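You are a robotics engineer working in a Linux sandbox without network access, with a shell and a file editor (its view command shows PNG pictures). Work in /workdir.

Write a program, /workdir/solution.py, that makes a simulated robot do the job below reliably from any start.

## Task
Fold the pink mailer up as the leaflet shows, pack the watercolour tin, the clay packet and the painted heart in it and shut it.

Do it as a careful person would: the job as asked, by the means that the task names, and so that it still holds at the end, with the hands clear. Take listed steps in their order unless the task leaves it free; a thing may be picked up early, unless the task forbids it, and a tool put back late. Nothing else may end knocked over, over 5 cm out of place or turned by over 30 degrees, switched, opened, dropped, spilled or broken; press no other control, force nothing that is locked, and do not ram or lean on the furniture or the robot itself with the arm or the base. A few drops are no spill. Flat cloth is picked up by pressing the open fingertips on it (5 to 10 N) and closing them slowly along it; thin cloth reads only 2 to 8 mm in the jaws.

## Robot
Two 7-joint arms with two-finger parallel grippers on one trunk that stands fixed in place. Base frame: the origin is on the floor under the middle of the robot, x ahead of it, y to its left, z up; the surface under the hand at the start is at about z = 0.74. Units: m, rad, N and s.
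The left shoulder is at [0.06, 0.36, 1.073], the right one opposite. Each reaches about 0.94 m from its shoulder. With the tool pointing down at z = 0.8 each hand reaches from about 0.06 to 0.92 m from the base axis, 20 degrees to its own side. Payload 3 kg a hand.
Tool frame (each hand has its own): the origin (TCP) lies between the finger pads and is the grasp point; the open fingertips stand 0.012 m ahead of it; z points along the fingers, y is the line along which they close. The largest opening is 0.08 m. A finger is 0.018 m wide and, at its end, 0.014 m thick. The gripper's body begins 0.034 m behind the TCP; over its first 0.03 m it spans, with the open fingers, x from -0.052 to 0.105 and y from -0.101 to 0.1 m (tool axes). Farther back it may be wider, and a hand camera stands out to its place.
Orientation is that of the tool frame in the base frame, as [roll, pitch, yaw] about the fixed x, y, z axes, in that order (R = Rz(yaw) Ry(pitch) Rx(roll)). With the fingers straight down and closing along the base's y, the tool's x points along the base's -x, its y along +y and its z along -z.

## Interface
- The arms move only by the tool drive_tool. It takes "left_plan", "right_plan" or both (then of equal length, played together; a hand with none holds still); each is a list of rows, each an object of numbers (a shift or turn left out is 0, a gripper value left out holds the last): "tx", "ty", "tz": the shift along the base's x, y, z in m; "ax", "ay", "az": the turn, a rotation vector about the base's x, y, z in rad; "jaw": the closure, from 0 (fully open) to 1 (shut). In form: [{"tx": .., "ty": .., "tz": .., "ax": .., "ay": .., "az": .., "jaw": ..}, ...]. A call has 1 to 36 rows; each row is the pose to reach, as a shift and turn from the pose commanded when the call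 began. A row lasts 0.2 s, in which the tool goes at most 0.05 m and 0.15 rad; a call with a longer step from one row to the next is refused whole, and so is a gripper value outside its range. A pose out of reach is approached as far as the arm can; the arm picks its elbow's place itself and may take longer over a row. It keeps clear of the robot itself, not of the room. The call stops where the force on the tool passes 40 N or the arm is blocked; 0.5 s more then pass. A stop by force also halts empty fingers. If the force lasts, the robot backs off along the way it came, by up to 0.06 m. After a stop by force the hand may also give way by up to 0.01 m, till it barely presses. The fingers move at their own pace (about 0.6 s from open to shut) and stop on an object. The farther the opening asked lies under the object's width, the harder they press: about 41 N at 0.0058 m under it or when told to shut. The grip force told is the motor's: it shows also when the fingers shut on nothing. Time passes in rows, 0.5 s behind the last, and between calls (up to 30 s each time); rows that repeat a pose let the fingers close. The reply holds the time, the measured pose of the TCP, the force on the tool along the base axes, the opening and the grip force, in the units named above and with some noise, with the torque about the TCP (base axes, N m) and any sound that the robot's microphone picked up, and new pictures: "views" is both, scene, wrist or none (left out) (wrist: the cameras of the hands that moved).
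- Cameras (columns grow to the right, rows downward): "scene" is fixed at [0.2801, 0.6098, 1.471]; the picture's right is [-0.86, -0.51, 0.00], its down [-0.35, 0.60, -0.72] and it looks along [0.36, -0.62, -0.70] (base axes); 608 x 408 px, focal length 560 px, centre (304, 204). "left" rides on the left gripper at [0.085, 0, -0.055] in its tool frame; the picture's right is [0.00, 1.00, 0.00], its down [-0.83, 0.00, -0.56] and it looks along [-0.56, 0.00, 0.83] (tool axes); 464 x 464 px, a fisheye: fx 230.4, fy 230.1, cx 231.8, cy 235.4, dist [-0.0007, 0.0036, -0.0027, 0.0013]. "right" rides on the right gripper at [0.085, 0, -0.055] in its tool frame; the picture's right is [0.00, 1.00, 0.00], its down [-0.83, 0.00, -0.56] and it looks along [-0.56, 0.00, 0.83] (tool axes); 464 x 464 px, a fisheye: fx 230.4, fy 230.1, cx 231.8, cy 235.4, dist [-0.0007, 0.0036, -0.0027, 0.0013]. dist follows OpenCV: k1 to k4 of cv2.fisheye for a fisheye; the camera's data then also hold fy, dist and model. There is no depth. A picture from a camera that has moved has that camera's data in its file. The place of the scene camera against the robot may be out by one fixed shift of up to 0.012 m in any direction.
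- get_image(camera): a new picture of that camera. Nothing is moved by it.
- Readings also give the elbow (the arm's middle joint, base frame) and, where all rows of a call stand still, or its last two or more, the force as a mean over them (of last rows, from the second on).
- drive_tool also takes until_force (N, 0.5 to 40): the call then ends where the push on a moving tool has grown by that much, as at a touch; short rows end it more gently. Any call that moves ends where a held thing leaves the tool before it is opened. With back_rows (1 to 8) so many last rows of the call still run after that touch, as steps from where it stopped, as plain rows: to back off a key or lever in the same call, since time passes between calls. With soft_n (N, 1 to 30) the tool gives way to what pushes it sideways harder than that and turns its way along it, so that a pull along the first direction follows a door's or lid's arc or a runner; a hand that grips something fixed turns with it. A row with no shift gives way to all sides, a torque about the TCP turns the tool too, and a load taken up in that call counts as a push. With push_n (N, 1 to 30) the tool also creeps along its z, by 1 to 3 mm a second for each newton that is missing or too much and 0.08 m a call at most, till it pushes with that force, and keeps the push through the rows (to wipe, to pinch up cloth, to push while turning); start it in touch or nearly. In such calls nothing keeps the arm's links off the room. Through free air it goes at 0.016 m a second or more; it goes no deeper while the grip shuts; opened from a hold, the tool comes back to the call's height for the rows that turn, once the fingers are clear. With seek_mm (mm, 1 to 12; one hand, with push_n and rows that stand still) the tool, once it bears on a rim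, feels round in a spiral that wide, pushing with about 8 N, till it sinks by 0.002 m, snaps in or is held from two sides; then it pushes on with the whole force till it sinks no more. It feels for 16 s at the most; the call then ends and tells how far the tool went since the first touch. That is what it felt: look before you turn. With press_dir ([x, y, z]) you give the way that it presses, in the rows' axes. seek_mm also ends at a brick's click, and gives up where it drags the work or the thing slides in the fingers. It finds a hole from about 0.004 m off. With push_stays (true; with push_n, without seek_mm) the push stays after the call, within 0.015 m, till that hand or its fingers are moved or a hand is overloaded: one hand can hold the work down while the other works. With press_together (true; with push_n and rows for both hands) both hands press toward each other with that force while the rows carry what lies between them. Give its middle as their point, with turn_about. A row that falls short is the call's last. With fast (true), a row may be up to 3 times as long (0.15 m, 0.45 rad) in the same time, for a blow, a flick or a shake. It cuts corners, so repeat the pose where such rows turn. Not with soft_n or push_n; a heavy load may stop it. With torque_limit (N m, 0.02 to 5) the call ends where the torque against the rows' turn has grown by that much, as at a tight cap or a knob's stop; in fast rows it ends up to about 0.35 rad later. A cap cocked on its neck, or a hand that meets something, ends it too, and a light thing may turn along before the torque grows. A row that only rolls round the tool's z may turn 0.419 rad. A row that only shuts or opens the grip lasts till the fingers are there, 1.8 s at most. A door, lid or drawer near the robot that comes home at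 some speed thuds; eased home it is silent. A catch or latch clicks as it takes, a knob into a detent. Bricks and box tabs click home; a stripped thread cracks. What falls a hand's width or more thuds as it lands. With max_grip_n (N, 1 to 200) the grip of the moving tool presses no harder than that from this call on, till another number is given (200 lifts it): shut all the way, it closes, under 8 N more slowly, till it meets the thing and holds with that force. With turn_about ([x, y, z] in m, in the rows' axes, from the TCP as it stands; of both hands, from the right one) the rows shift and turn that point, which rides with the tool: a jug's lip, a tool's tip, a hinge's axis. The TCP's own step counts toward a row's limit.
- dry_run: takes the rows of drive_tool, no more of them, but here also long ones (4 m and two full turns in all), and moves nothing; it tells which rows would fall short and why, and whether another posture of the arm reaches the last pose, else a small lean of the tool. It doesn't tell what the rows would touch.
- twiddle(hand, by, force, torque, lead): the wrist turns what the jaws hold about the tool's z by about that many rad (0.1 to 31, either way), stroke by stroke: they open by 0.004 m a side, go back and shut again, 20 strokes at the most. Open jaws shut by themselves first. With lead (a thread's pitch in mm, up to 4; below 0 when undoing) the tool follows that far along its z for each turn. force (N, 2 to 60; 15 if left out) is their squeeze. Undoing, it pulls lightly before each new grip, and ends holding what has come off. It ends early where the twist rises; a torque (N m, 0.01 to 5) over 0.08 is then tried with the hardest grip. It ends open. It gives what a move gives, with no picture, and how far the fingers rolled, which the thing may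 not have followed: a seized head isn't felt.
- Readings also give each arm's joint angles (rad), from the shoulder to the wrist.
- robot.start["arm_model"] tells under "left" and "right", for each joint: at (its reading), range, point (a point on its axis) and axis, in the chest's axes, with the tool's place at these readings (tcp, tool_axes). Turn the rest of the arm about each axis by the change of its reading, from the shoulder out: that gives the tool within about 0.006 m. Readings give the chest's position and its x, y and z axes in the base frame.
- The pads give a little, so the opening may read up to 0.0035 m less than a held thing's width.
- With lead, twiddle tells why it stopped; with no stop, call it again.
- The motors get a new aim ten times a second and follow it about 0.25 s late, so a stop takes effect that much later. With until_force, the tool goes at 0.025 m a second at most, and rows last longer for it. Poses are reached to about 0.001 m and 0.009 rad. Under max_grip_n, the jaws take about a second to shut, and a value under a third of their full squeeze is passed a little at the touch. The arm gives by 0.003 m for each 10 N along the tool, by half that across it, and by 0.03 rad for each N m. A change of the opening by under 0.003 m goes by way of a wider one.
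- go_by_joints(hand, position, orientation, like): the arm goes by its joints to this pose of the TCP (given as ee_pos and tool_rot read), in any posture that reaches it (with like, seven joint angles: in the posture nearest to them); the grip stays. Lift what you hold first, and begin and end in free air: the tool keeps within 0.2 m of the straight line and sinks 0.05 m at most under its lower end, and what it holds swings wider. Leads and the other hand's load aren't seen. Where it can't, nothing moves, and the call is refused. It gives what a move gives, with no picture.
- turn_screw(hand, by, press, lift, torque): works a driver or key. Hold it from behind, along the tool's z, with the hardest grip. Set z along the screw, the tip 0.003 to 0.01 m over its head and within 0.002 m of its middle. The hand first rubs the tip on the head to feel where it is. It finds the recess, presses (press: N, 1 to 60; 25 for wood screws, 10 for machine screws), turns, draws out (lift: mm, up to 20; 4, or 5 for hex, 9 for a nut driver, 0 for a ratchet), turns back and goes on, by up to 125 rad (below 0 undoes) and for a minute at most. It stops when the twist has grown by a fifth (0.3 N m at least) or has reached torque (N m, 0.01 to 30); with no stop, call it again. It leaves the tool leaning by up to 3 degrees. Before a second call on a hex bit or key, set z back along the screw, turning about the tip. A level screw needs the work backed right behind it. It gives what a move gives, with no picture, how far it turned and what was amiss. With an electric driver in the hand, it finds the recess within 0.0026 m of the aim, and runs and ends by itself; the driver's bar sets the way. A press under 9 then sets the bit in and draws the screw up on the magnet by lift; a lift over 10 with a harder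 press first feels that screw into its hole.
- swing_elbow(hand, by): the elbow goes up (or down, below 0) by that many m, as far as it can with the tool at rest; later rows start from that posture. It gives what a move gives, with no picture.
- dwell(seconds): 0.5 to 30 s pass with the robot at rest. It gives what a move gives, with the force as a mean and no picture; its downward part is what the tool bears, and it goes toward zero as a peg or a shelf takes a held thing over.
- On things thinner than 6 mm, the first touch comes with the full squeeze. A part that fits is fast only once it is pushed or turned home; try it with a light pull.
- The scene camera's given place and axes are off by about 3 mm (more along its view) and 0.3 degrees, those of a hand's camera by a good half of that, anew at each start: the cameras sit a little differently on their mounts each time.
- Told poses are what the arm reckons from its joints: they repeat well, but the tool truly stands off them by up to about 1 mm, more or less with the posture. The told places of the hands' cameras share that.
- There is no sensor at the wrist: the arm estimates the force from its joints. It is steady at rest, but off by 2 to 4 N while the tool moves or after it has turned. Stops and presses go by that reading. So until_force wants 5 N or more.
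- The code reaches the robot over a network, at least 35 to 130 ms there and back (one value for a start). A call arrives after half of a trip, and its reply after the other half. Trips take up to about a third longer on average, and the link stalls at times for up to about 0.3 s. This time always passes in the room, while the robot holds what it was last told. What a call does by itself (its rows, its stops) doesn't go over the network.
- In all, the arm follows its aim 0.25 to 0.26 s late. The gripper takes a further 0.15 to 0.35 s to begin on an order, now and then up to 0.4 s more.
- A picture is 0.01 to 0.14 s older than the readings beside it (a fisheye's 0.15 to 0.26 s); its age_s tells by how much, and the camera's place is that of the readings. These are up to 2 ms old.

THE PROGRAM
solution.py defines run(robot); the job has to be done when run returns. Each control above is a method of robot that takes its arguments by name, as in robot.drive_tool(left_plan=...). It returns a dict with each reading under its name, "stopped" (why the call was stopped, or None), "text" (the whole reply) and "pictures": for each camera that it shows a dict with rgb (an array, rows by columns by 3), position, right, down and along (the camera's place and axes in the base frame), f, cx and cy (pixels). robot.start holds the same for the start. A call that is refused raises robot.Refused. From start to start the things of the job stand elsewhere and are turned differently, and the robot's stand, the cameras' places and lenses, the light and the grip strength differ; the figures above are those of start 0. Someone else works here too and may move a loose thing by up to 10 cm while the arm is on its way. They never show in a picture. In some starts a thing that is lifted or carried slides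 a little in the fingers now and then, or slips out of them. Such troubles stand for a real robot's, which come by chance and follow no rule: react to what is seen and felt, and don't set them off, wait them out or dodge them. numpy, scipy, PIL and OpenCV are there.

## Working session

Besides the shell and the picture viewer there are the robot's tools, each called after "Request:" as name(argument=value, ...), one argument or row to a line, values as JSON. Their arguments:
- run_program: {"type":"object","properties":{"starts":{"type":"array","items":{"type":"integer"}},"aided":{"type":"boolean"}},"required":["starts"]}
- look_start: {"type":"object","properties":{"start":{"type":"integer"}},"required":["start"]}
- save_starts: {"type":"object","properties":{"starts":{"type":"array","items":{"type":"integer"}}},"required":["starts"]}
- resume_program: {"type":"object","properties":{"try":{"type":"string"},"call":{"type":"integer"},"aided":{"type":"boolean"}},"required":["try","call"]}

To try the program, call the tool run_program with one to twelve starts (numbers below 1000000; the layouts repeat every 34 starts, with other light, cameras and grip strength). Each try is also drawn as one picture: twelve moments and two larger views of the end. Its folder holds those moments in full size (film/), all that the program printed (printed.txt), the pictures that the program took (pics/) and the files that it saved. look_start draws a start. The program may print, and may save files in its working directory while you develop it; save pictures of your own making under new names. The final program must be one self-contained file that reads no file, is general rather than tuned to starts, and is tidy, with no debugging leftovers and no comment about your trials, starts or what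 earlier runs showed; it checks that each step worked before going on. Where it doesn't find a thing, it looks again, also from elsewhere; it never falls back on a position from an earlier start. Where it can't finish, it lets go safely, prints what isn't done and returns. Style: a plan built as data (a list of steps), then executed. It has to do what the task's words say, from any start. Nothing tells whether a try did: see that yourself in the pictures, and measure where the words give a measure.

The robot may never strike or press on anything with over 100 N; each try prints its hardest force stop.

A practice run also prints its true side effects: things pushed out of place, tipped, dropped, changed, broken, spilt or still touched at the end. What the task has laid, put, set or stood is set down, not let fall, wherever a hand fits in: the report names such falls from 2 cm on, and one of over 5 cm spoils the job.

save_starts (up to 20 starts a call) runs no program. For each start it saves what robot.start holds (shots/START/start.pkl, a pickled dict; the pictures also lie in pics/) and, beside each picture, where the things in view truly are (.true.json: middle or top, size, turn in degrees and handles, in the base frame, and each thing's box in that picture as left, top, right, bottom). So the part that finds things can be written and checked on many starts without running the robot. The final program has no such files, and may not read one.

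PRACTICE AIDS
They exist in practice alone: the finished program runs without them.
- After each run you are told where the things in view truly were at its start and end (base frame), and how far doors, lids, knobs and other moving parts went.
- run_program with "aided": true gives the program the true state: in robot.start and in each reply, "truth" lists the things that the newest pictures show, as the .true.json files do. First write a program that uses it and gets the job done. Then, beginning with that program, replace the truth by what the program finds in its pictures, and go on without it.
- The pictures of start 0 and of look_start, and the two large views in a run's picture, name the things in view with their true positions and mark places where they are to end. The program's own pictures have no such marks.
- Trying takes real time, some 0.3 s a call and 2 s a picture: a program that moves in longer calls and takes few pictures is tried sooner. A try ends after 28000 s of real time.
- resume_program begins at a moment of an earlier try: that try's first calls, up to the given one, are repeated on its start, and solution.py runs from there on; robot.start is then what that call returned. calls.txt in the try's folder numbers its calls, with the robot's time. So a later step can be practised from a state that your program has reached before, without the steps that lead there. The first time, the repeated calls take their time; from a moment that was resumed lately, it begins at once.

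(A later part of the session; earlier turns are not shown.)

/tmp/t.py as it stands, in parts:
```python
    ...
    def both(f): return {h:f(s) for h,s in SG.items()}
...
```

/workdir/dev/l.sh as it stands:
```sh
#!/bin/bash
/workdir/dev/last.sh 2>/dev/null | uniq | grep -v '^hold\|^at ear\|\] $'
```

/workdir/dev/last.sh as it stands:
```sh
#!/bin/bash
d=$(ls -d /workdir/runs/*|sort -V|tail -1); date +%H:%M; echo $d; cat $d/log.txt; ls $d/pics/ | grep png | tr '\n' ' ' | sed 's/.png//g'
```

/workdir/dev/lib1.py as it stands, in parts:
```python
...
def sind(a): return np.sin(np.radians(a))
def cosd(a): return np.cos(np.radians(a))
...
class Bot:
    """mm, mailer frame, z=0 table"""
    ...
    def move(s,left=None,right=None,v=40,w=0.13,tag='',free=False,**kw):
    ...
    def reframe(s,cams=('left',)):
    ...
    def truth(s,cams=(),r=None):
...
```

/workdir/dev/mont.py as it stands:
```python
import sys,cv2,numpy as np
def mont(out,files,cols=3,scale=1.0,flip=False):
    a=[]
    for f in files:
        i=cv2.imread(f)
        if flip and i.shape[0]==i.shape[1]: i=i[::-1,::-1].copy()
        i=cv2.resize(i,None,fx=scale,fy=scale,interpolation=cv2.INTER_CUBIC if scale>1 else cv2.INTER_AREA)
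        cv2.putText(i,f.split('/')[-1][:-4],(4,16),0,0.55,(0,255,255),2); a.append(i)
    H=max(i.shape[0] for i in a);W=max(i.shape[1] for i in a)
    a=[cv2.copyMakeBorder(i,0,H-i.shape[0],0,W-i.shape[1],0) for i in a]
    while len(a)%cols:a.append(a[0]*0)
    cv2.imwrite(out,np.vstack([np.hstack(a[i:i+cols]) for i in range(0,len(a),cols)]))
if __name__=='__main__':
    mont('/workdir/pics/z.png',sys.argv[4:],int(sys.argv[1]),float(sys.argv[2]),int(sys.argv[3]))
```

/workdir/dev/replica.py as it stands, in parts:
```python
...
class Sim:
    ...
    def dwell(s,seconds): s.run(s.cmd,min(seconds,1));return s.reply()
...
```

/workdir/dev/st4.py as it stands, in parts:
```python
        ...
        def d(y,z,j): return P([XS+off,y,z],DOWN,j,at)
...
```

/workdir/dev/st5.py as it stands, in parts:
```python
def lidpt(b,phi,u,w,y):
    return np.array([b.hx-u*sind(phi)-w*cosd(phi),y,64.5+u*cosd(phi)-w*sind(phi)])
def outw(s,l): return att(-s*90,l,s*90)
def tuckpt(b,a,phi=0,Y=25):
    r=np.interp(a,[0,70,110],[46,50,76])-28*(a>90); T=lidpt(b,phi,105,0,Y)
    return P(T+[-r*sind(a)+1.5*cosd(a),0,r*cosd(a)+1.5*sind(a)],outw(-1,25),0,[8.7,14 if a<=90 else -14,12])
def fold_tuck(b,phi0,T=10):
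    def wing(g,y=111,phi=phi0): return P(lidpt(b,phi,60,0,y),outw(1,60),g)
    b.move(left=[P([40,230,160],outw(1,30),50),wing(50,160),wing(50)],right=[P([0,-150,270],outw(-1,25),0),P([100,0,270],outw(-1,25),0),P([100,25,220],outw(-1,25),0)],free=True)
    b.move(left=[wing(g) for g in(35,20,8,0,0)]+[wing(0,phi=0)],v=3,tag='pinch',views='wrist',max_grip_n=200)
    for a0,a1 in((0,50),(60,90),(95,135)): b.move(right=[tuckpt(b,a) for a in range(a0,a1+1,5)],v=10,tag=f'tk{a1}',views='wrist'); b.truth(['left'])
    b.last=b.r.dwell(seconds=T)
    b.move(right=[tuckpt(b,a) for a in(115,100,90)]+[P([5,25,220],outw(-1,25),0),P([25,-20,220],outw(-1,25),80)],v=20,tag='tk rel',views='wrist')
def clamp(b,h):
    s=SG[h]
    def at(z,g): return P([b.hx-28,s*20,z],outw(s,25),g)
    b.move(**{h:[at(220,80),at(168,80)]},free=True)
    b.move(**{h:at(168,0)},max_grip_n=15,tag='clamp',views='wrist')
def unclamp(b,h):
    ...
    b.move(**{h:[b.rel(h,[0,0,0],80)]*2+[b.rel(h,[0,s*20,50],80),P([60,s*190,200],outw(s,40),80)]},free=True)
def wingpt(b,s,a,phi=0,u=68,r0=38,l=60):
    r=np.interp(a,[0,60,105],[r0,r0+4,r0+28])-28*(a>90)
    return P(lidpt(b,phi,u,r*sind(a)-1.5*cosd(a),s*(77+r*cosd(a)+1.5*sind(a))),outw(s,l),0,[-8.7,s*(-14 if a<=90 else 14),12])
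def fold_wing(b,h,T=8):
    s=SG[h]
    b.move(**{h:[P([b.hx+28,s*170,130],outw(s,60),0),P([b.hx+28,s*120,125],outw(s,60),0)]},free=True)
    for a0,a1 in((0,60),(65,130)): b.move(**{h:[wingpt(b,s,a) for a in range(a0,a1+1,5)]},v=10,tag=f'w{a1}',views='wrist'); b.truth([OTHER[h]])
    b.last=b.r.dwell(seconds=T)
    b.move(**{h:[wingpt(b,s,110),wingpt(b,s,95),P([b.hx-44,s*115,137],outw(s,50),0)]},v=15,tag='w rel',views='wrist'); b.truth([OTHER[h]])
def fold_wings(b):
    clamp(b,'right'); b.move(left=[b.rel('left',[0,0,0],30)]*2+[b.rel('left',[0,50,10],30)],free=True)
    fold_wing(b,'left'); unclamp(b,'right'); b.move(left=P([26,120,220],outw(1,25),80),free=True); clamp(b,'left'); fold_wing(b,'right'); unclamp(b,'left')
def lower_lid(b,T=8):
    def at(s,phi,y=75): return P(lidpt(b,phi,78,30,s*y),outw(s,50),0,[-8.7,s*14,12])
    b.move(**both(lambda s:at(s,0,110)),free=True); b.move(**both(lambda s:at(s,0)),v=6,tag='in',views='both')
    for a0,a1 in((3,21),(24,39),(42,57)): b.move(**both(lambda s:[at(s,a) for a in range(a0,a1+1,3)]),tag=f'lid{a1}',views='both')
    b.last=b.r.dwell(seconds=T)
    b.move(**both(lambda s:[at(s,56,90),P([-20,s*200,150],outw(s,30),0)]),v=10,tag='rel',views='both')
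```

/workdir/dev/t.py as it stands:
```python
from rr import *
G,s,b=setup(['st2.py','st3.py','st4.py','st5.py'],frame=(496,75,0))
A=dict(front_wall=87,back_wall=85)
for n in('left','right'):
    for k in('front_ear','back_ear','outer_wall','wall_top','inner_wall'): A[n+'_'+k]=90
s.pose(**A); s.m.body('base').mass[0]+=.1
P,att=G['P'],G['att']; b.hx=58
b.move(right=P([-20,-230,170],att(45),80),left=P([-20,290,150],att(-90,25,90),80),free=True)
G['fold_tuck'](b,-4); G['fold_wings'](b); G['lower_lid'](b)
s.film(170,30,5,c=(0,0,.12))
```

```bash
cd /workdir/dev; python3 - <<'E'
s=open('st5.py').read()
s=s[:s.index('def lower_lid')].replace("fold_wing(b,'right'); unclamp","fold_wing(b,'right'); tilt_lid(b,'left'); unclamp")+'''def tilt_lid(b,h,T=5):
    b.move(right=P([0,-150,140],outw(-1,40),60),free=True)
    b.hx=53
    b.move(**{h:[P(lidpt(b,a,105,0,20)+[-28,0,-2-a*.2],outw(1,25),0) for a in range(3,25,3)]},v=6,tag='tilt',views='wrist'); b.last=b.r.dwell(seconds=T)
def lower_lid(b,T=8):
    def at(s,phi,y=75,up=0): return P(lidpt(b,phi,105,-1.5,s*y)+[-np.interp(phi,[10,45],[5,-6]),0,up-52],att(0,30,s*90),70,[-8.7,-s*49,12])
    b.move(**both(lambda s:at(s,10,130,20)),free=True); b.move(**both(lambda s:[at(s,10,85,14),at(s,12,80,3)]),v=6,tag='in',views='both')
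    for a0,a1 in((15,21),(24,39),(42,54)): b.move(**both(lambda s:[at(s,a,np.interp(a,[12,21],[80,75.5])) for a in range(a0,a1+1,3)]),tag=f'lid{a1}',views='both')
    b.last=b.r.dwell(seconds=T)
    b.move(**both(lambda s:[at(s,54,90,10),at(s,50,110,40),P([-20,s*230,170],outw(s,20),80)]),v=15,tag='rel',views='both')
def roof(b,s,phi,tk,extra=0,up=0,rf=38,rr=52):
    f=lidpt(b,phi,105+rf*cosd(tk)+1.5*sind(tk),rf*sind(tk)-1.5*cosd(tk),0); r=lidpt(b,phi,105-rr,-1.5,0); d=r-f
    return P((f+r)/2+[0,0,up],att(-s*90,np.degrees(np.arctan2(-d[2],d[0])),0),min(80,np.linalg.norm(d)+extra))
def tuck_in(b,h,phi=42):
    s=SG[h]
    b.move(**{h:[P([-20,s*100,200],outw(s,0),80),roof(b,s,phi,75,10,80),roof(b,s,phi,75,10,25)]},free=True)
    b.move(**{h:[roof(b,s,phi,75,10),roof(b,s,phi,80)]},v=6,tag='roof',views='both')
    b.move(**{h:[roof(b,s,phi+1,88),roof(b,s,phi+2,96)]},tag='r96',views='both')
    b.move(**{h:[roof(b,s,phi+3,104),roof(b,s,phi+4,112)]},tag='r112',views='both')
    b.move(**{h:[roof(b,s,a,112) for a in(48,50,52,54,56)]},tag='p56',views='both')
    b.move(**{h:[roof(b,s,a,112) for a in(58,60,62,64)]},tag='p64',views='both')
    b.move(**{h:[roof(b,s,64,112,20,4)]*2+[roof(b,s,64,112,20,60),P([-15,0,140],outw(s,0),0)]},v=15,tag='let',views='both')
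    def pr(a): return P(lidpt(b,a,85,-1.5,0),outw(s,0),0,[0,-s*14,12])
    b.move(**{h:[pr(a) for a in range(56,81,3)]},tag='pr80',views='both')
    b.move(**{h:[pr(a) for a in range(82,92,1)]},tag='pr91',views='both')
    b.move(**{h:P([-20,s*100,200],outw(s,0),0)},v=20,tag='done',views='both')
'''
open('st5.py','w').write(s)
E
sed -i "s/G\['lower_lid'\](b)/G['lower_lid'](b); G['tuck_in'](b,'right')/; s/s.film.*/s.film(120,15,5,sel=slice(13,None),c=(0,0,.1),sc=1000)/" t.py; python3 t.py | grep -v '\] $' | tail -n +47
```

```text
   !!  ['C L.pad+>lid 15, L.pad->tuck flap 15']
   !! tilt ['C L.pad+>lid 17, L.pad->tuck flap 17']
tilt t=51.6 | l e[0.  0.4 3.8] F[ 0  1 10] g59.1
     T [-2 -2  0  0  0] LID=31 TK=48 LW=72 RW=72
   !!  ['C L.pad+>lid 16, L.pad->tuck flap 15']
   !! in ['C L.f->left lid wing 2, R.f+>right lid wing 1']
in t=60.7 | l e[-0.   0.4  0.1] F[0 1 0] g69.9 | r e[-0.  -0.2  0. ] F[ 0 -1  0] g70.0
     T [-9  1  0  1  0] BW=90 LID=14 TK=77 LW=88 RW=83
   !! lid21 ['C L.f->left lid wing 6, R.f+>right lid wing 6']
lid21 t=61.8 | l e[0.2 2.2 0.5] F[0 6 1] g69.7 | r e[ 0.  -2.2  0.2] F[ 0 -6  0] g69.7
     T [-12  -1   0   1   0] BW=91 LID=22 RW=100
   !! lid39 ['C L.f->left lid wing 6, R.f+>right lid wing 6']
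lid39 t=63.5 | l e[0.1 2.1 0.8] F[0 5 2] g69.7 | r e[-0.1 -2.2  0.3] F[ 0 -6  1] g69.7
     T [-17  -1   0   1   0] LID=47 LW=92
   !! lid54 ['C L.f->left lid wing 5, R.f+>right lid wing 6']
lid54 t=65.0 | l e[-0.2  1.9  0.5] F[0 5 1] g69.7 | r e[-0.2 -2.   0.4] F[ 0 -5  1] g69.7
     T [-26   0   0   0   0] LID=69 LW=96 RW=99
   !! rel ['C L.f->left lid wing 2, R.f+>right lid wing 2, R.body>lid 0']
rel t=70.1 | l e[ 0. -0.  0.] F[0 0 0] g80.0 | r e[0. 0. 0.] F[0 0 0] g80.0
     T [-26   0   0   0   0] LID=43 LW=88 RW=88
   !! roof ['C R.pad+>tuck flap 3']
roof t=74.1 | r e[-0.6  0.1  0.8] F[-2  0  2] g71.6
     T [-24   0   0   0   0] BW=83 LID=58 TK=87
   !! r96 ['C R.pad+>tuck flap 3']
r96 t=75.0 | r e[-0.6  0.   0.7] F[-1  0  2] g63.4
     T [-11   0   0   0   0] LID=64
   !! r112 ['C R.pad+>tuck flap 5']
r112 t=75.9 | r e[-0.6 -0.   0.6] F[-1  0  1] g54.2
     T [8 0 0 0 0] BW=91 TK=86
   !! p56 ['C R.pad+>tuck flap 3']
p56 t=77.4 | r e[-0.5 -0.   0.4] F[-1  0  1] g54.1
     T [9 0 0 0 0] LID=71
   !! p64 ['C R.pad+>tuck flap 2']
p64 t=78.7 | r e[-0.4 -0.   0.4] F[-1  0  1] g54.1
     T [9 0 0 0 0] FW=90 LID=75 TK=87
   !! let ['C R.pad+>tuck flap 1']
let t=81.0 | r e[0. 0. 0.] F[0 0 0] g-0.3
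     T [9 0 0 0 0] FW=87 LID=47 TK=77
   !! pr80 ['C R.pad+>lid 5, R.pad+>tuck flap 0']
pr80 t=83.3 | r e[ 0.2 -0.   0.4] F[1 0 1] g-0.3
     T [30  0  0  0  0] FW=89 LID=80
   !! pr91 ['C R.pad+>lid 3, R.f->lid 13']
pr91 t=85.8 | r e[1.  0.6 4.6] F[ 2  1 12] g-0.3
     T [30  0  0  0  0] FW=91 LID=87 TK=56
   !! done ['C R.f->lid 4, R.pad+>lid 2, R.pad->lid 1']
done t=88.1 | r e[0. 0. 0.] F[0 0 0] g-0.3
     T [29 -2  0  1  0] FW=87 LID=56 TK=77
```

View /workdir/pics/z.png

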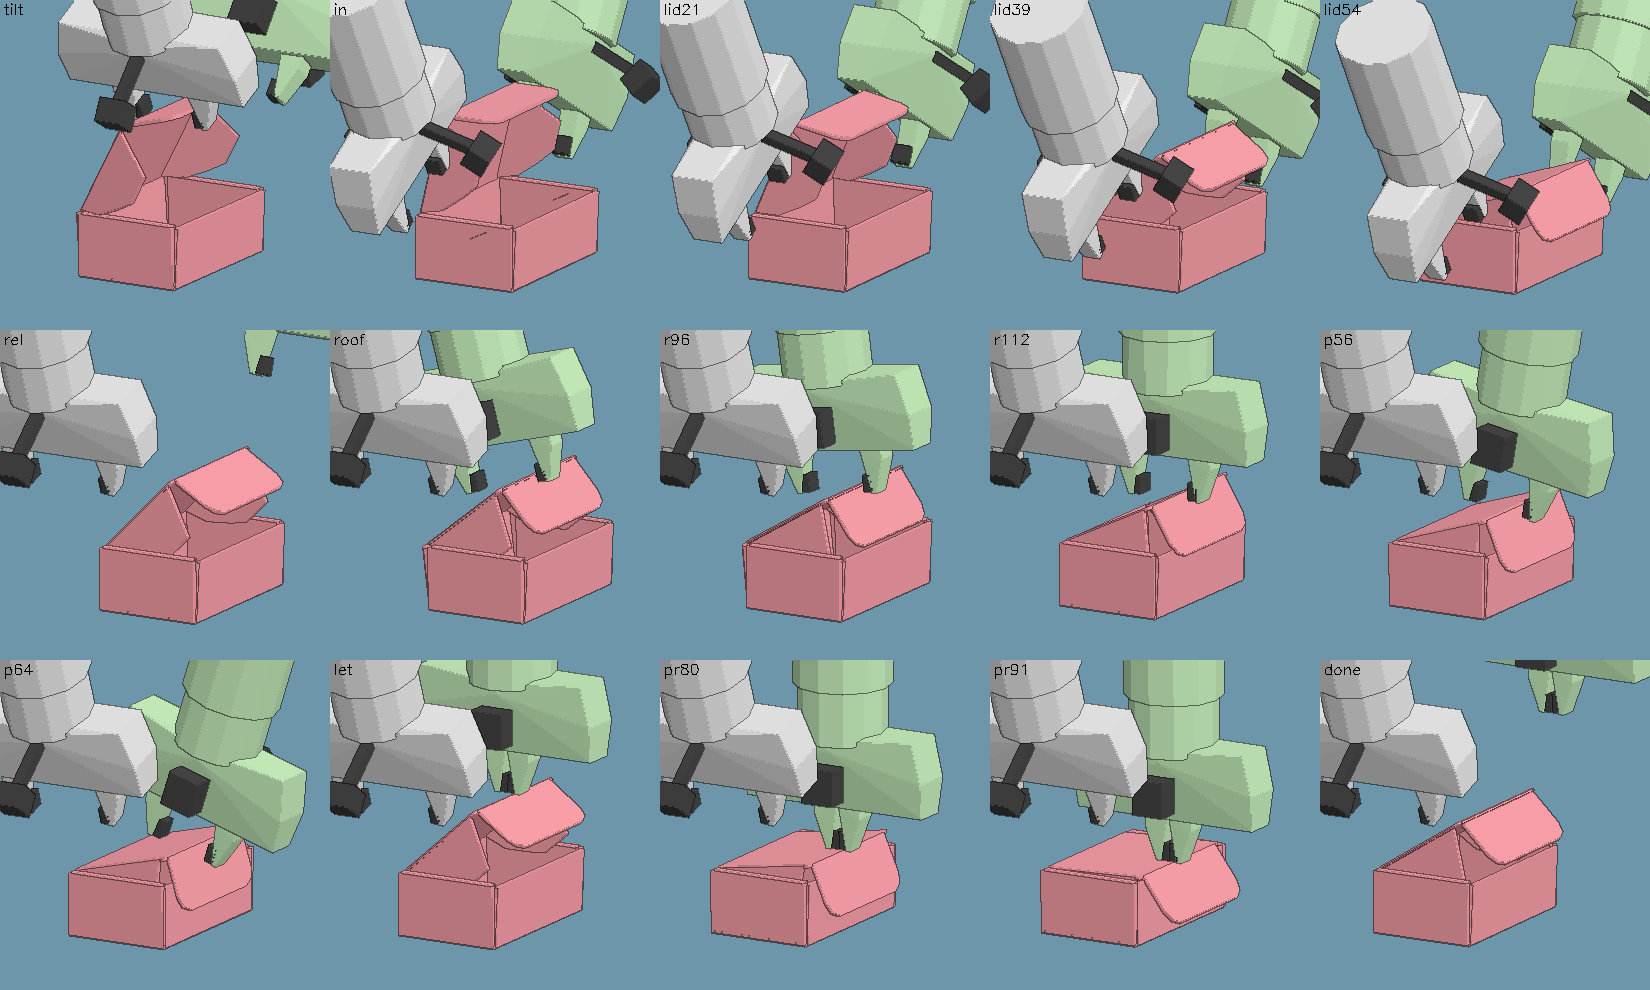

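```bash
cd /workdir/dev; python3 - <<'E'
s=open('st5.py').read()
s=s[:s.index('def tilt_lid')].replace(" tilt_lid(b,'left');","")+'''def lower_lid(b,T=8,A=66):
    def at(s,phi,y=75,u=82): return P(lidpt(b,phi,u,0,s*y),outw(s,30),0,[-8.7,s*9,12])
    b.move(**both(lambda s:[at(s,8,130,95),at(s,8,110)]),free=True); b.move(**both(lambda s:[at(s,4,88),at(s,0,81),at(s,0)]),v=4,tag='in',views='both')
    b.hx=53
    for a0,a1 in((3,21),(24,39),(42,A)): b.move(**both(lambda s:[at(s,a,u=80.5) for a in range(a0,a1+1,3)]),tag=f'lid{a1}',views='both')
    b.last=b.r.dwell(seconds=T)
    b.move(**both(lambda s:[at(s,a) for a in range(A-4,44,-4)]+[at(s,45,90),P([-20,s*230,170],outw(s,20),80)]),v=15,tag='rel',views='both')
'''+s[s.index('def roof'):].replace("    s=SG[h]\n","    s=SG[h]; b.reframe()\n")
open('st5.py','w').write(s)
E
python3 t.py | grep -v '\] $' | tail -n +48
```

```text
   !! in ['C L.f->left lid wing 1, R.f+>right lid wing 1, L.f+>left lid wing 5, R.f->right lid wing 5']
in t=54.5 | l e[0.1 1.9 0.1] F[0 5 0] g-0.3 | r e[-0.1 -2.   0. ] F[ 0 -5  0] g-0.3
     T  BW=83 LID=-0 LW=103 RW=100
   !! lid21 ['C L.f+>left lid wing 5, R.f->right lid wing 5']
lid21 t=56.4 | l e[0.1 1.5 0.2] F[0 4 1] g-0.3 | r e[ 0.2 -1.5  0.4] F[ 0 -4  1] g-0.3
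     T  BW=91 LID=8
   !! lid39 ['C L.f+>left lid wing 4, R.f->right lid wing 4']
lid39 t=58.1 | l e[0.1 0.4 0.1] F[0 1 0] g-0.3 | r e[ 0.1 -0.3  0.1] F[ 0 -1  0] g-0.3
     T [-6  1  0  0  0] LID=3 LW=97 RW=94
   !! lid66 ['C L.f+>left lid wing 1, R.f->right lid wing 1, L.bbox>tuck flap 0, L.body>left lid wing 0, R.body>right lid wing 0']
lid66 t=60.4 | l e[0. 0. 0.] F[0 0 0] g-0.3 | r e[ 0. -0.  0.] F[0 0 0] g-0.3
     T [-7  1  0  0  0] BW=86 LID=0 LW=76 RW=75
   !! rel ['C L.body>left lid wing 0, R.body>right lid wing 0, L.f+>left lid wing 0']
rel t=65.3 | l e[ 0. -0.  0.] F[0 0 0] g80.0 | r e[0. 0. 0.] F[0 0 0] g80.0
     T [-7  1  0  0  0] LW=74
     frame [488.9  75.6] 0.3
   !!  ['C R.f->tuck flap 5, R.body>tuck flap 4']
   !! roof ['C R.body>tuck flap 6']
roof t=69.3 | r e[-0.4 -0.  -1.3] F[0 0 0] g71.4
     T [ 5  0 20  0 22] BW=83 LID=-4 TK=72
   !! r96 ['C R.body>tuck flap 0']
r96 t=70.2 | r e[-0.4 -0.  -1.4] F[0 0 0] g63.3
     T [ 4  0 16  0 17] TK=65
   !! r112 ['C R.body>tuck flap 0']
r112 t=71.1 | r e[-0.4 -0.  -1.5] F[0 0 0] g54.1
     T [ 3  0 13  0 14] TK=64
   !! p56 ['C R.body>tuck flap 0']
p56 t=72.6 | r e[-0.4 -0.  -1.5] F[0 0 0] g54.1
     T [1 0 7 0 7] TK=62
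   !! p64 ['C R.body>tuck flap 0']
p64 t=73.9 | r e[-0.4 -0.  -1.5] F[0 0 0] g54.1
     T [1 0 1 0 1] LID=-5
   !! let ['C R.body>tuck flap 1, R.f->tuck flap 0']
let t=76.2 | r e[-0.3 -0.  -1.3] F[0 0 0] g-0.3
     T  LID=0 TK=82
   !! pr80 ['C R.body>tuck flap 79, R.f->tuck flap 8']
   !! off pr80 right 30.55774389619721 0.15596572098161296
pr80 t=78.5 | r e[0. 0. 0.] F[ 7  0 80] g-0.3
     T  BW=91 LID=-7 TK=105
   !! pr91 ['C R.body>tuck flap 179']
   !! off pr91 right 41.65895571038525 0.2224177686596178
pr91 t=81.2 | r e[0. 0. 0.] F[  1   0 183] g-0.3
     T  LID=-2 TK=135
   !! done ['C R.body>tuck flap 175, R.f+>front wall 1']
   !! off done right 73.3894524284664 0.3885576660744226
done t=83.1 | r e[0. 0. 0.] F[0 0 0] g-0.3
     T [ 70 -39   0  15   0] BW=81 FW=81 LT=84 RT=84 LID=0 TK=90
```

```bash
cd /workdir/dev; sed -i 's/def at(s,phi,y=75,u=82): return P(lidpt(b,phi,u,0,s\*y),outw(s,30),0,\[-8.7,s\*9,12\])/def at(s,phi,y=73,u=82): return P(lidpt(b,phi,u,0,s*y),outw(s,30),0,[-8.7,0,12])/' st5.py; python3 t.py | grep -v '\] $' | tail -n +48
cat lib1.py st2.py st3.py st4.py st5.py - > ../solution.py <<'E'
def run(robot):
    b=Bot(robot,(496,71.3,1.7)); b.reframe(['left']); b.hx=58; fold_tuck(b,-4); fold_wings(b); b.reframe(['left']); lower_lid(b); b.truth(['scene'])
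E
```

```text
   !! in ['C L.f->left lid wing 1, R.f+>right lid wing 1, L.f+>left lid wing 14, R.f->right lid wing 14']
in t=54.5 | l e[0.1 5.5 0.1] F[ 0 14  0] g-0.3 | r e[-0.1 -5.4  0. ] F[  0 -13   0] g-0.3
     T  BW=84 LID=-0 LW=91 RW=90
   !! lid21 ['C L.f+>left lid wing 13, L.f->left lid wing 1, R.f+>right lid wing 1, R.f->right lid wing 12']
lid21 t=56.4 | l e[-0.2  5.7  2.1] F[ 0 14  5] g-0.3 | r e[-0.2 -5.1  1.8] F[ -1 -13   5] g-0.3
     T  BW=91 LID=11
   !! lid39 ['C L.f+>left lid wing 14, L.f->left lid wing 2, R.f+>right lid wing 2, R.f->right lid wing 12']
lid39 t=58.1 | l e[-0.3  5.9  1.1] F[-1 15  3] g-0.3 | r e[-0.2 -4.9  0.8] F[ -1 -12   2] g-0.3
     T  BW=87 LID=38
   !! lid66 ['C L.f+>left lid wing 14, L.f->left lid wing 2, R.f+>right lid wing 3, R.f->right lid wing 11']
lid66 t=60.4 | l e[-0.3  5.5  0.5] F[-1 14  1] g-0.3 | r e[-0.3 -5.3  0.4] F[ -1 -13   1] g-0.3
     T  BW=85 LID=69 LW=90
   !! rel ['C L.f+>left lid wing 16, L.f->left lid wing 6, R.f+>right lid wing 3, R.f->right lid wing 13, L.pad->left lid wing 1']
rel t=65.3 | l e[ 0. -0.  0.] F[0 0 0] g80.0 | r e[0. 0. 0.] F[0 0 0] g80.0
     T [12  0  0 -1  0] BW=91 LID=43 LW=88 RW=88
     frame [508.   74.6] -1.3
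   !! roof ['C R.pad+>tuck flap 0']
roof t=69.3 | r e[0. 0. 0.] F[0 0 0] g71.4
   !! r96 ['C R.pad+>tuck flap 1']
r96 t=70.2 | r e[-0.3 -0.   0.2] F[-1  0  1] g63.4
     T  LID=46 TK=93
   !! r112 ['C R.pad+>tuck flap 2, R.pad->lid 4']
r112 t=71.1 | r e[-0.5 -0.   0.4] F[-1  0  1] g54.2
     T  BW=86 LID=53 TK=103
   !! p56 ['C R.pad+>tuck flap 2']
p56 t=72.6 | r e[-0.5 -0.   0.4] F[-1  0  1] g54.1
     T [4 0 0 0 0] BW=89 LID=60 TK=101
   !! p64 ['C R.pad+>tuck flap 2']
p64 t=73.9 | r e[-0.5 -0.   0.4] F[-1  0  1] g54.1
     T [6 0 0 0 0] BW=91 FW=85 LID=65
   !! let ['C R.pad+>tuck flap 11, R.pad->lid 1, R.pad->tuck flap 11']
let t=76.2 | r e[-0.2  0.   0.3] F[-1  0  1] g0.1
     T [6 0 0 0 0] FW=87 LID=43 TK=77
   !! pr80 ['C R.pad->lid 7, R.pad+>tuck flap 11, R.pad->tuck flap 10, R.pad+>lid 5']
pr80 t=78.5 | r e[0.4 0.  0.4] F[1 0 1] g-0.3
     T [34  0  1  0  1] FW=89 LID=80
   !! pr91 ['C R.pad+>lid 2, R.f->lid 13']
pr91 t=81.0 | r e[1.2 0.9 4.8] F[ 3  2 12] g-0.3
     T [34  0  0  0  0] FW=91 LID=87 TK=56
   !! done ['C R.f->lid 1, R.pad->lid 2']
done t=83.3 | r e[0. 0. 0.] F[0 0 0] g-0.3
     T [34 -1  0  0  0] FW=87 LID=56 TK=77
```

Request:
resume_program(
  try="034_start0",
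  call=195,
  aided=true,
)

```text
start 0: the program ran to its end; ended at 468 s after 33 calls; force stops 0; side effects: gift box flap is still touched; gift box right dust is still touched; picture: runs/035_start0/film.png
truly, at the start (base frame, m): pink mailer middle [0.563, 0.075, 0.741], turned -90.0 degrees; watercolour tin middle [0.635, -0.308, 0.754], turned -91.0 degrees; pink mailer inside top [0.567, 0.075, 0.743], turned -90.0 degrees; clay packet middle [0.55, -0.301, 0.754], turned -100.0 degrees; painted heart middle [0.465, -0.294, 0.754], turned -85.0 degrees; pink mailer back wall middle [0.649, 0.075, 0.741], turned to -0.0 degrees (shut 90.0, open 0.0); pink mailer left outer wall middle [0.563, 0.195, 0.741], turned to -0.0 degrees (shut 90.0, open 0.0); pink mailer left back ear middle [0.647, 0.184, 0.741], turned to 0.0 degrees (shut 90.0, open 0.0); pink mailer left wall top middle [0.563, 0.23, 0.741], turned to 0.0 degrees (shut 90.0, open 0.0); pink mailer front wall middle [0.478, 0.075, 0.741], turned to 0.0 degrees (shut 90.0, open 0.0); pink mailer left front ear middle [0.479, 0.184, 0.741], turned to -0.0 degrees (shut 90.0, open 0.0); gift board middle [0.55, -0.301, 0.743], turned -95.0 degrees; pink mailer lid middle [0.732, 0.075, 0.741], turned to -0.0 degrees (shut 90.0, open 0.0); pink mailer left lid wing middle [0.733, 0.175, 0.741], turned to 0.0 degrees (shut 90.0, open 0.0); pink mailer left inner wall middle [0.563, 0.264, 0.741], turned to 0.0 degrees (shut 90.0, open 0.0); pink mailer right back ear middle [0.647, -0.034, 0.741], turned to 0.0 degrees (shut 90.0, open 0.0)
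truly, at the end (base frame, m): pink mailer middle [0.477, 0.073, 0.746], turned -81.0 degrees; watercolour tin middle [0.472, 0.121, 0.756], turned -170.0 degrees; pink mailer inside top [0.481, 0.074, 0.747], turned -81.0 degrees; clay packet middle [0.478, 0.081, 0.756], turned -170.0 degrees; painted heart middle [0.473, 0.04, 0.757], turned -171.0 degrees; pink mailer tuck flap middle [0.54, 0.083, 0.916], turned to 81.5 degrees (shut 90.0, open 0.0); pink mailer right lid wing middle [0.544, 0.002, 0.86], turned to 79.6 degrees (shut 90.0, open 0.0); pink mailer right wall top middle [0.496, -0.01, 0.809], turned to 84.4 degrees (shut 90.0, open 0.0); pink mailer lid middle [0.553, 0.085, 0.854], turned to -3.7 degrees (shut 90.0, open 0.0); pink mailer left lid wing middle [0.519, 0.163, 0.86], turned to 77.4 degrees (shut 90.0, open 0.0); pink mailer right outer wall middle [0.493, -0.014, 0.778], turned to 89.5 degrees (shut 90.0, open 0.0); pink mailer right inner wall middle [0.492, -0.007, 0.779], turned to 94.9 degrees (shut 90.0, open 0.0); pink mailer right back ear middle [0.525, -0.005, 0.775], turned to 89.4 degrees (shut 90.0, open 0.0); pink mailer right front ear middle [0.462, -0.015, 0.78], turned to 89.4 degrees (shut 90.0, open 0.0); pink mailer left wall top middle [0.47, 0.158, 0.81], turned to 83.0 degrees (shut 90.0, open 0.0); pink mailer back wall middle [0.536, 0.082, 0.773], turned to 85.2 degrees (shut 90.0, open 0.0)
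truly, parts that move: pink mailer back wall turns from 90 (shut) to 0 (open) degrees: -0 at the start, -0 to 85.3 on the way, 85.2 at the end; pink mailer left outer wall turns from 90 (shut) to 0 (open) degrees: -0 at the start, -0 to 89.9 on the way, 89.6 at the end; pink mailer left back ear turns from 90 (shut) to 0 (open) degrees: 0 at the start, 0 to 89.4 on the way, 89.4 at the end; pink mailer left wall top turns from 90 (shut) to 0 (open) degrees: 0 at the start, 0 to 83 on the way, 83 at the end; pink mailer front wall turns from 90 (shut) to 0 (open) degrees: 0 at the start, 0 to 87.2 on the way, 87.2 at the end; pink mailer left front ear turns from 90 (shut) to 0 (open) degrees: -0 at the start, -0 to 89.5 on the way, 89.4 at the end; pink mailer lid turns from 90 (shut) to 0 (open) degrees: -0 at the start, -6 to 5.5 on the way, -3.7 at the end; pink mailer left lid wing turns from 90 (shut) to 0 (open) degrees: 0 at the start, 0 to 131.4 on the way, 77.4 at the end
```

```bash
/workdir/dev/l.sh; cd /workdir; tail -3 runs/035*/calls.txt
```

```text
00:18
/workdir/runs/035_start0
     T  LO=90 RO=90 LT=83 RT=84 LI=96 RI=95 RFE=89 RBE=89
     frame [496.3  71. ] 1.7
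pinch t=403.7 | l e[ 1.1 -0.3  0.1] F[-4  0 -1] g2.6
     T  BW=85 FW=87 LBE=89 LID=5
tk50 t=407.0 | r e[0.2 1.9 2.5] F[6 1 4] g0.0
     T [-7  5  0 -6  0] TK=40 LW=5
tk90 t=409.2 | r e[0.6 0.1 1.4] F[ 3 -3  2] g0.0
     T [-8  6  0 -6  0] TK=88
tk135 t=411.9 | r e[-0.3 -0.1  0.8] F[ 0 -4  4] g0.0
     T [-8  6  0 -7  0] LFE=89 TK=138
tk rel t=425.2 | r e[ 0.4  0.1 -0.1] F[ 1 -2 -2] g80.0
     T [-6  5  0 -5  0] TK=83
clamp t=429.2 | r e[-0.4  0.4  0. ] F[ 0 -3 -2] g57.5
     T [-1  1  0 -1  0] LW=1
w60 t=436.0 | l e[0.5 0.5 0.5] F[-2  1  1] g0.0
     T [-9  0  0 -1  0] LID=0 TK=86 LW=57
w130 t=439.6 | l e[0.4 0.5 0.1] F[-4  2 -1] g0.0
     T [-9  0  0 -1  0] TK=88 LW=131
w rel t=450.2 | l e[0.5 0.4 0.8] F[-3 -1 -1] g0.0
     T [-8  1  0 -1  0] LW=78
clamp t=457.6 | l e[ 0.3  0.3 -0.2] F[-2  1 -1] g64.9
     T [-8  1  0 -1  0] TK=83
w60 t=465.2 | r e[1.1 1.1 0.6] F[ 9 -8 -1] g12.1
     T [-21   2   2   6   3] LID=-6 TK=84 RW=38
   !! w130 ['stopped in row 6 (right hand): the held thing left the tool; the commanded pose is now the measured one']
     T [-19   3   4   7   5] LID=-4 TK=82 RW=80
242_left 244_left 245_right 246_left 247_right 248_left 249_right 250_left 253_right 255_right 258_left 259_right 260_left 261_right 264_left 265_right 269_left 271_right 272_left 273_right 274_scene 275_left 276_right 
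226 467.4 s get_image
227 467.5 s get_image
228 467.7 s get_image
```

```bash
cd /workdir; python3 dev/mont.py 3 1.1 0 runs/035_start0/pics/{255_right,258_left,269_left,271_right,272_left,274_scene}.png
```

```text
(no output)
```

View /workdir/pics/z.png

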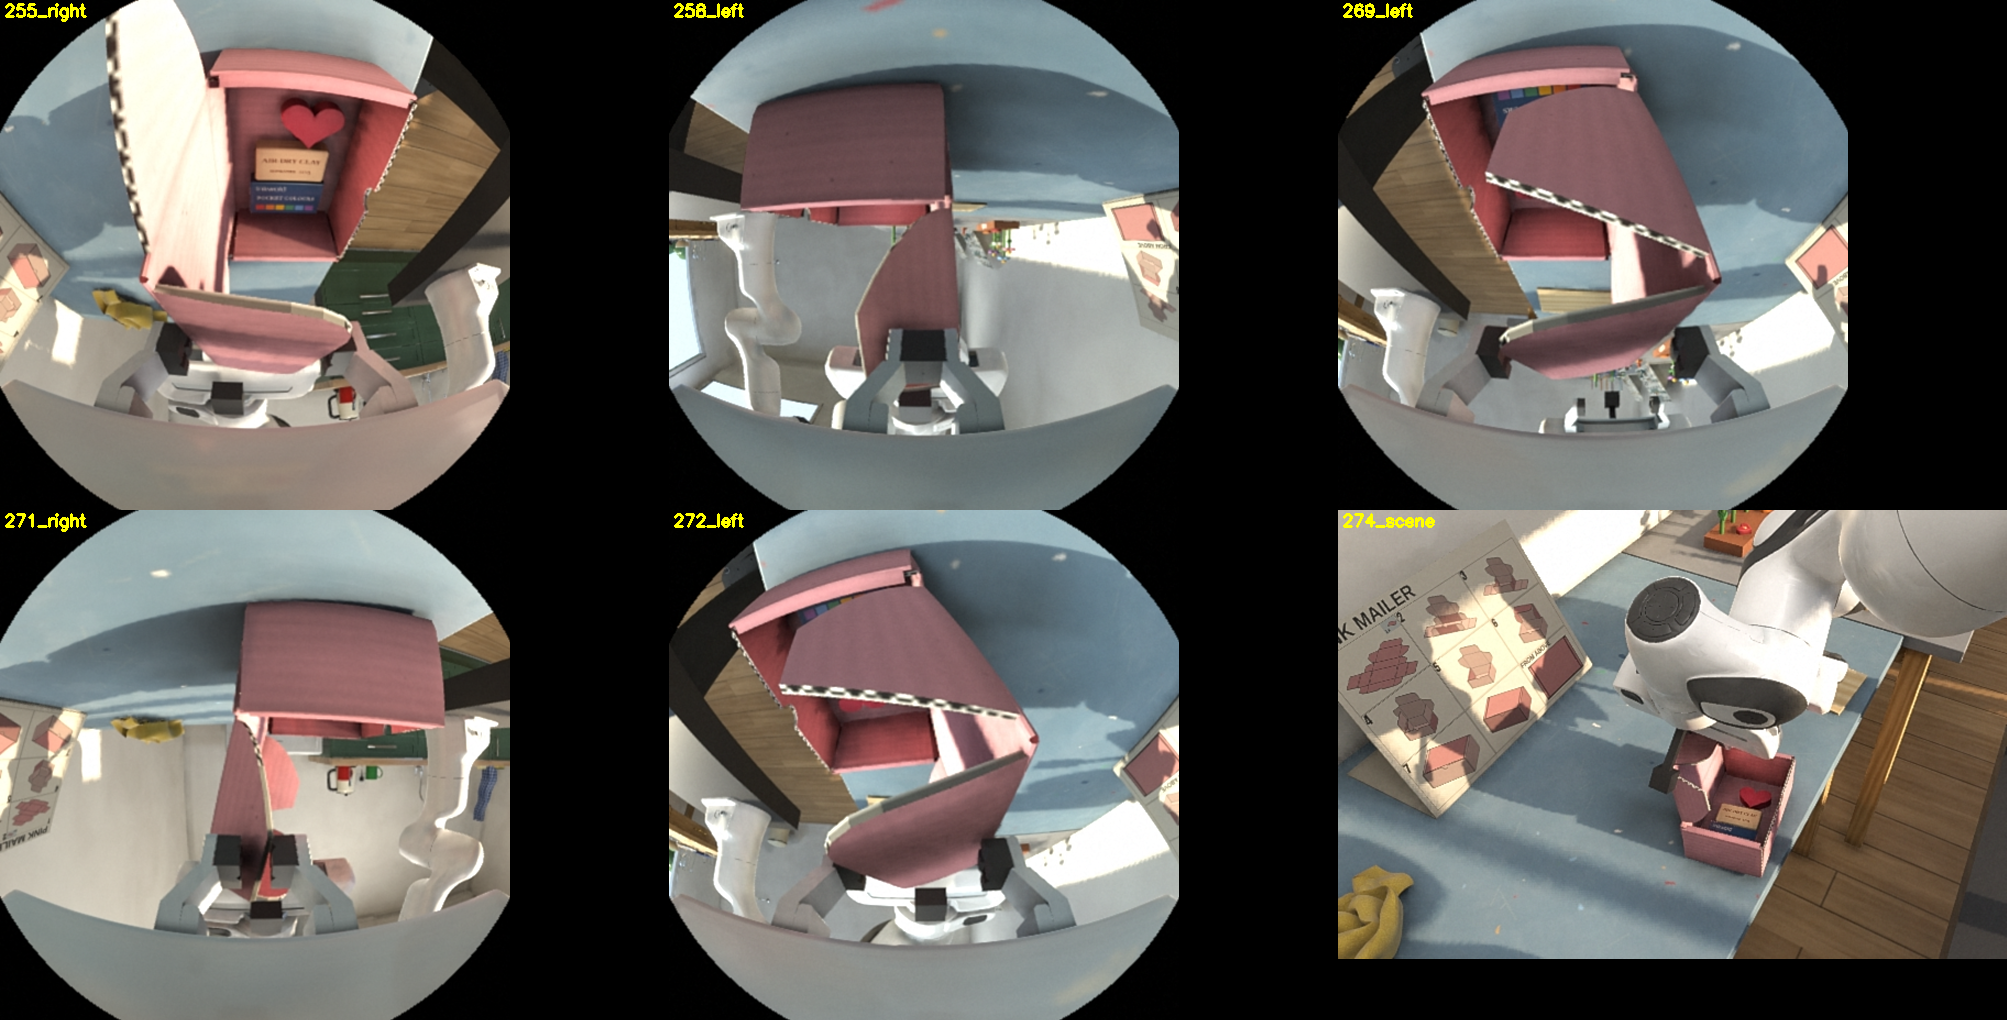

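```bash
cd /workdir/dev
python3 - <<'E'
s=open('st5.py').read()
s=s.replace("""def at(z,g): return P([b.hx-28,s*20,z],outw(s,25),g)
    b.move(**{h:[at(220,80),at(168,80)]},free=True)
    b.move(**{h:at(168,0)},max_grip_n=15,tag='clamp',views='wrist')""","""def at(z,g): return P([lidpt(b,b.phi,105,0,0)[0]-28,s*20,z],outw(s,25),g)
    b.move(**{h:[at(220,80),at(166,80)]},free=True,max_grip_n=200)
    b.move(**{h:[at(166,g) for g in(72,64,58,53,53,53)]+[at(163.5,53)]},tag='clamp',views='wrist')""")
s=s.replace("+[wing(0,phi=0)]","+[wing(0,u=58.5)]").replace("def wing(g,y=111,phi=phi0): return P(lidpt(b,phi,60,0,y)","def wing(g,y=111,u=60): return P(lidpt(b,b.phi,u,0,y)")
s=s.replace("def tuckpt(b,a,phi=0,Y=25):\n","def tuckpt(b,a,Y=45):\n    phi=b.phi; a=a+phi\n").replace("P([100,25,220]","P([105,45,220]").replace("P([100,0,270]","P([105,0,270]").replace("P([5,25,220]","P([15,45,220]").replace("fold_tuck(b,phi0,","fold_tuck(b,")
s=s.replace("def wingpt(b,s,a,phi=0,u=68,r0=38,l=60):\n","def wingpt(b,s,a,u=68,r0=38,l=60):\n    phi=b.phi\n").replace("b.hx+28","b.hx+32")
s=s.replace("[at(s,4,88),at(s,0,81),at(s,0)]","[at(s,b.phi+4,88),at(s,b.phi,81),at(s,b.phi)]").replace("    b.hx=53\n","").replace("((3,21),","((0,21),").replace("[at(s,a) for a in range(A-4,44,-4)]+[at(s,45,90)","[at(s,a,u=80.5) for a in range(A-4,44,-4)]+[at(s,45,90)")
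open('st5.py','w').write(s)
E
cat lib1.py st2.py st3.py st4.py st5.py - > ../solution.py <<'E'
def run(robot):
    b=Bot(robot,(496,71.3,1.7)); b.reframe(['left']); b.hx=59.3; b.phi=-4; fold_tuck(b); fold_wings(b); b.reframe(['left']); lower_lid(b); b.truth(['scene'])
E
```

```text
(no output)
```

Request:
resume_program(
  try="034_start0",
  call=195,
  aided=true,
)

```text
start 0: the program ran to its end; ended at 507 s after 44 calls; force stops 0; side effects: none; picture: runs/036_start0/film.png
truly, at the start (base frame, m): pink mailer middle [0.563, 0.075, 0.741], turned -90.0 degrees; watercolour tin middle [0.635, -0.308, 0.754], turned -91.0 degrees; pink mailer inside top [0.567, 0.075, 0.743], turned -90.0 degrees; clay packet middle [0.55, -0.301, 0.754], turned -100.0 degrees; painted heart middle [0.465, -0.294, 0.754], turned -85.0 degrees; pink mailer back wall middle [0.649, 0.075, 0.741], turned to -0.0 degrees (shut 90.0, open 0.0); pink mailer left outer wall middle [0.563, 0.195, 0.741], turned to -0.0 degrees (shut 90.0, open 0.0); pink mailer left back ear middle [0.647, 0.184, 0.741], turned to 0.0 degrees (shut 90.0, open 0.0); pink mailer left wall top middle [0.563, 0.23, 0.741], turned to 0.0 degrees (shut 90.0, open 0.0); pink mailer front wall middle [0.478, 0.075, 0.741], turned to 0.0 degrees (shut 90.0, open 0.0); pink mailer left front ear middle [0.479, 0.184, 0.741], turned to -0.0 degrees (shut 90.0, open 0.0); gift board middle [0.55, -0.301, 0.743], turned -95.0 degrees; pink mailer lid middle [0.732, 0.075, 0.741], turned to -0.0 degrees (shut 90.0, open 0.0); pink mailer left lid wing middle [0.733, 0.175, 0.741], turned to 0.0 degrees (shut 90.0, open 0.0); pink mailer left inner wall middle [0.563, 0.264, 0.741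], turned to 0.0 degrees (shut 90.0, open 0.0); pink mailer right back ear middle [0.647, -0.034, 0.741], turned to 0.0 degrees (shut 90.0, open 0.0)
truly, at the end (base frame, m): pink mailer middle [0.496, 0.072, 0.741], turned -88.0 degrees; clay packet middle [0.496, 0.079, 0.751], turned -179.0 degrees; painted heart middle [0.487, 0.041, 0.751], turned -179.0 degrees; pink mailer right lid wing middle [0.502, -0.007, 0.835], turned to 86.7 degrees (shut 90.0, open 0.0); pink mailer left lid wing middle [0.498, 0.15, 0.835], turned to 86.8 degrees (shut 90.0, open 0.0); pink mailer right wall top middle [0.498, -0.014, 0.805], turned to 84.4 degrees (shut 90.0, open 0.0); pink mailer left wall top middle [0.493, 0.157, 0.805], turned to 83.1 degrees (shut 90.0, open 0.0); pink mailer right outer wall middle [0.498, -0.017, 0.773], turned to 89.6 degrees (shut 90.0, open 0.0); pink mailer left outer wall middle [0.493, 0.16, 0.773], turned to 89.6 degrees (shut 90.0, open 0.0); pink mailer left front ear middle [0.462, 0.156, 0.773], turned to 89.5 degrees (shut 90.0, open 0.0); pink mailer right front ear middle [0.467, -0.014, 0.773], turned to 89.5 degrees (shut 90.0, open 0.0); pink mailer right inner wall middle [0.498, -0.01, 0.774], turned to 94.9 degrees (shut 90.0, open 0.0); pink mailer left inner wall middle [0.493, 0.153, 0.774], turned to 96.2 degrees (shut 90.0, open 0.0); gift board middle [0.55, -0.301, 0.743], turned -95.0 degrees; pink mailer tuck flap middle [0.464, 0.071, 0.879], turned to 80.5 degrees (shut 90.0, open 0.0); pink mailer lid middle [0.519, 0.072, 0.848], turned to 33.8 degrees (shut 90.0, open 0.0)
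truly, parts that move: pink mailer back wall turns from 90 (shut) to 0 (open) degrees: -0 at the start, -0 to 90.6 on the way, 90.6 at the end; pink mailer left outer wall turns from 90 (shut) to 0 (open) degrees: -0 at the start, -0 to 89.6 on the way, 89.6 at the end; pink mailer left back ear turns from 90 (shut) to 0 (open) degrees: 0 at the start, 0 to 89.4 on the way, 89.4 at the end; pink mailer left wall top turns from 90 (shut) to 0 (open) degrees: 0 at the start, 0 to 83.1 on the way, 83.1 at the end; pink mailer front wall turns from 90 (shut) to 0 (open) degrees: 0 at the start, 0 to 87.2 on the way, 87.1 at the end; pink mailer left front ear turns from 90 (shut) to 0 (open) degrees: -0 at the start, -0 to 89.5 on the way, 89.5 at the end; pink mailer lid turns from 90 (shut) to 0 (open) degrees: -0 at the start, -0.9 to 58.3 on the way, 33.8 at the end; pink mailer left lid wing turns from 90 (shut) to 0 (open) degrees: 0 at the start, -0.3 to 130.7 on the way, 86.8 at the end
```

```bash
/workdir/dev/l.sh; cd /workdir; tail -3 runs/036*/calls.txt
```

```text
00:23
/workdir/runs/036_start0
     T  LO=90 RO=90 LT=83 RT=84 RI=95 RFE=89 RBE=89
     frame [496.3  71. ] 1.7
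pinch t=403.6 | l e[ 0.6 -0.1  2.2] F[-4  0  4] g2.6
     T [ 5  1  0 -1  0] BW=85 FW=87 LI=96 LFE=89 LBE=89 LID=5 LW=1
tk50 t=406.8 | r e[0.5 0.4 2.6] F[7 2 5] g0.0
     T [ 0  3  0 -4  0] TK=35 LW=4
tk90 t=409.1 | r e[ 0.7 -0.4  1.1] F[ 3 -3  1] g0.0
     T [ 0  3  0 -5  0] TK=84
tk135 t=411.7 | r e[-0.   0.1  1.2] F[ 1 -3  4] g0.0
     T [-1  4  0 -5  0] TK=135
tk rel t=425.3 | r e[-0.4 -0.8 -0.5] F[ 2 -2 -2] g80.0
     T [ 2  3  0 -3  0] TK=81
clamp t=429.1 | r e[-0.4 -0.5  2.5] F[ 2 -4  1] g56.8
     T [7 0 0 0 0] LW=-0
w60 t=436.2 | l e[ 0.3  0.4 -0.4] F[-1  0 -1] g0.0
     T [2 0 0 1 0] LID=2 TK=83 LW=58
w130 t=439.8 | l e[0.1 0.3 0.1] F[-4  2 -1] g0.0
     T [2 0 0 1 0] LW=131
w rel t=450.4 | l e[-0.2  0.3  0.2] F[-3 -1 -1] g0.0
     T [2 0 0 0 0] LW=77
clamp t=459.4 | l e[ 2.  -0.   2.2] F[-2  0  5] g56.5
     T [2 0 0 0 0] LID=1
w60 t=464.6 | r e[ 0.1  0.5 -0.2] F[ 5 -4 -2] g0.0
     T  TK=82 RW=58
w130 t=468.3 | r e[-0.4  0.8  0.4] F[ 0 -4 -3] g0.0
     T  RW=126
w rel t=478.8 | r e[0.2 0.6 0.5] F[ 2 -1  0] g0.0
     T  RW=74
     frame [497.1  72. ] 2.3
in t=487.5 | l e[ 2.   4.8 -0.2] F[-3 11  0] g0.0 | r e[ 1.3 -5.2  0.2] F[  0 -13   1] g0.0
     T [ 2 -1  0  0  0] LID=-1 LW=96 RW=94
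lid21 t=489.8 | l e[2.6 4.8 1. ] F[-1 11  2] g0.0 | r e[ 1.5 -4.3  1.5] F[  4 -13   1] g0.0
     T [-4 -1  0  0  0] BW=88 LID=12 LW=97 RW=98
lid39 t=491.7 | l e[1.7 3.9 2. ] F[-4 10  5] g0.0 | r e[ 1.5 -3.4  2.1] F[  3 -11   5] g0.0
     T [-4 -1  0  0  0] BW=91 LID=24 LW=106 RW=104
lid66 t=494.2 | l e[1.5 3.9 1.2] F[-4 10  3] g0.0 | r e[ 0.7 -4.1  1.1] F[  1 -12   2] g0.0
     T  LID=58 TK=80 LW=104
rel t=507.0 | l e[ 0.5  0.4 -0.8] F[-2 -1  0] g80.0 | r e[-0.   0.6 -0.1] F[ 0 -1 -1] g80.0
     T  LID=34 LW=87 RW=87
243_left 245_left 246_right 247_left 248_right 249_left 250_right 251_left 254_right 256_right 259_left 260_right 261_left 262_right 265_left 266_right 270_left 272_right 273_left 274_right 275_left 278_right 279_left 281_left 283_left 283_right 283_scene 284_left 284_right 284_scene 285_left 285_right 285_scene 286_left 286_right 286_scene 288_left 288_right 288_scene 289_scene 
237 502.9 s dwell
238 507.0 s drive_tool
239 507.2 s get_image
```

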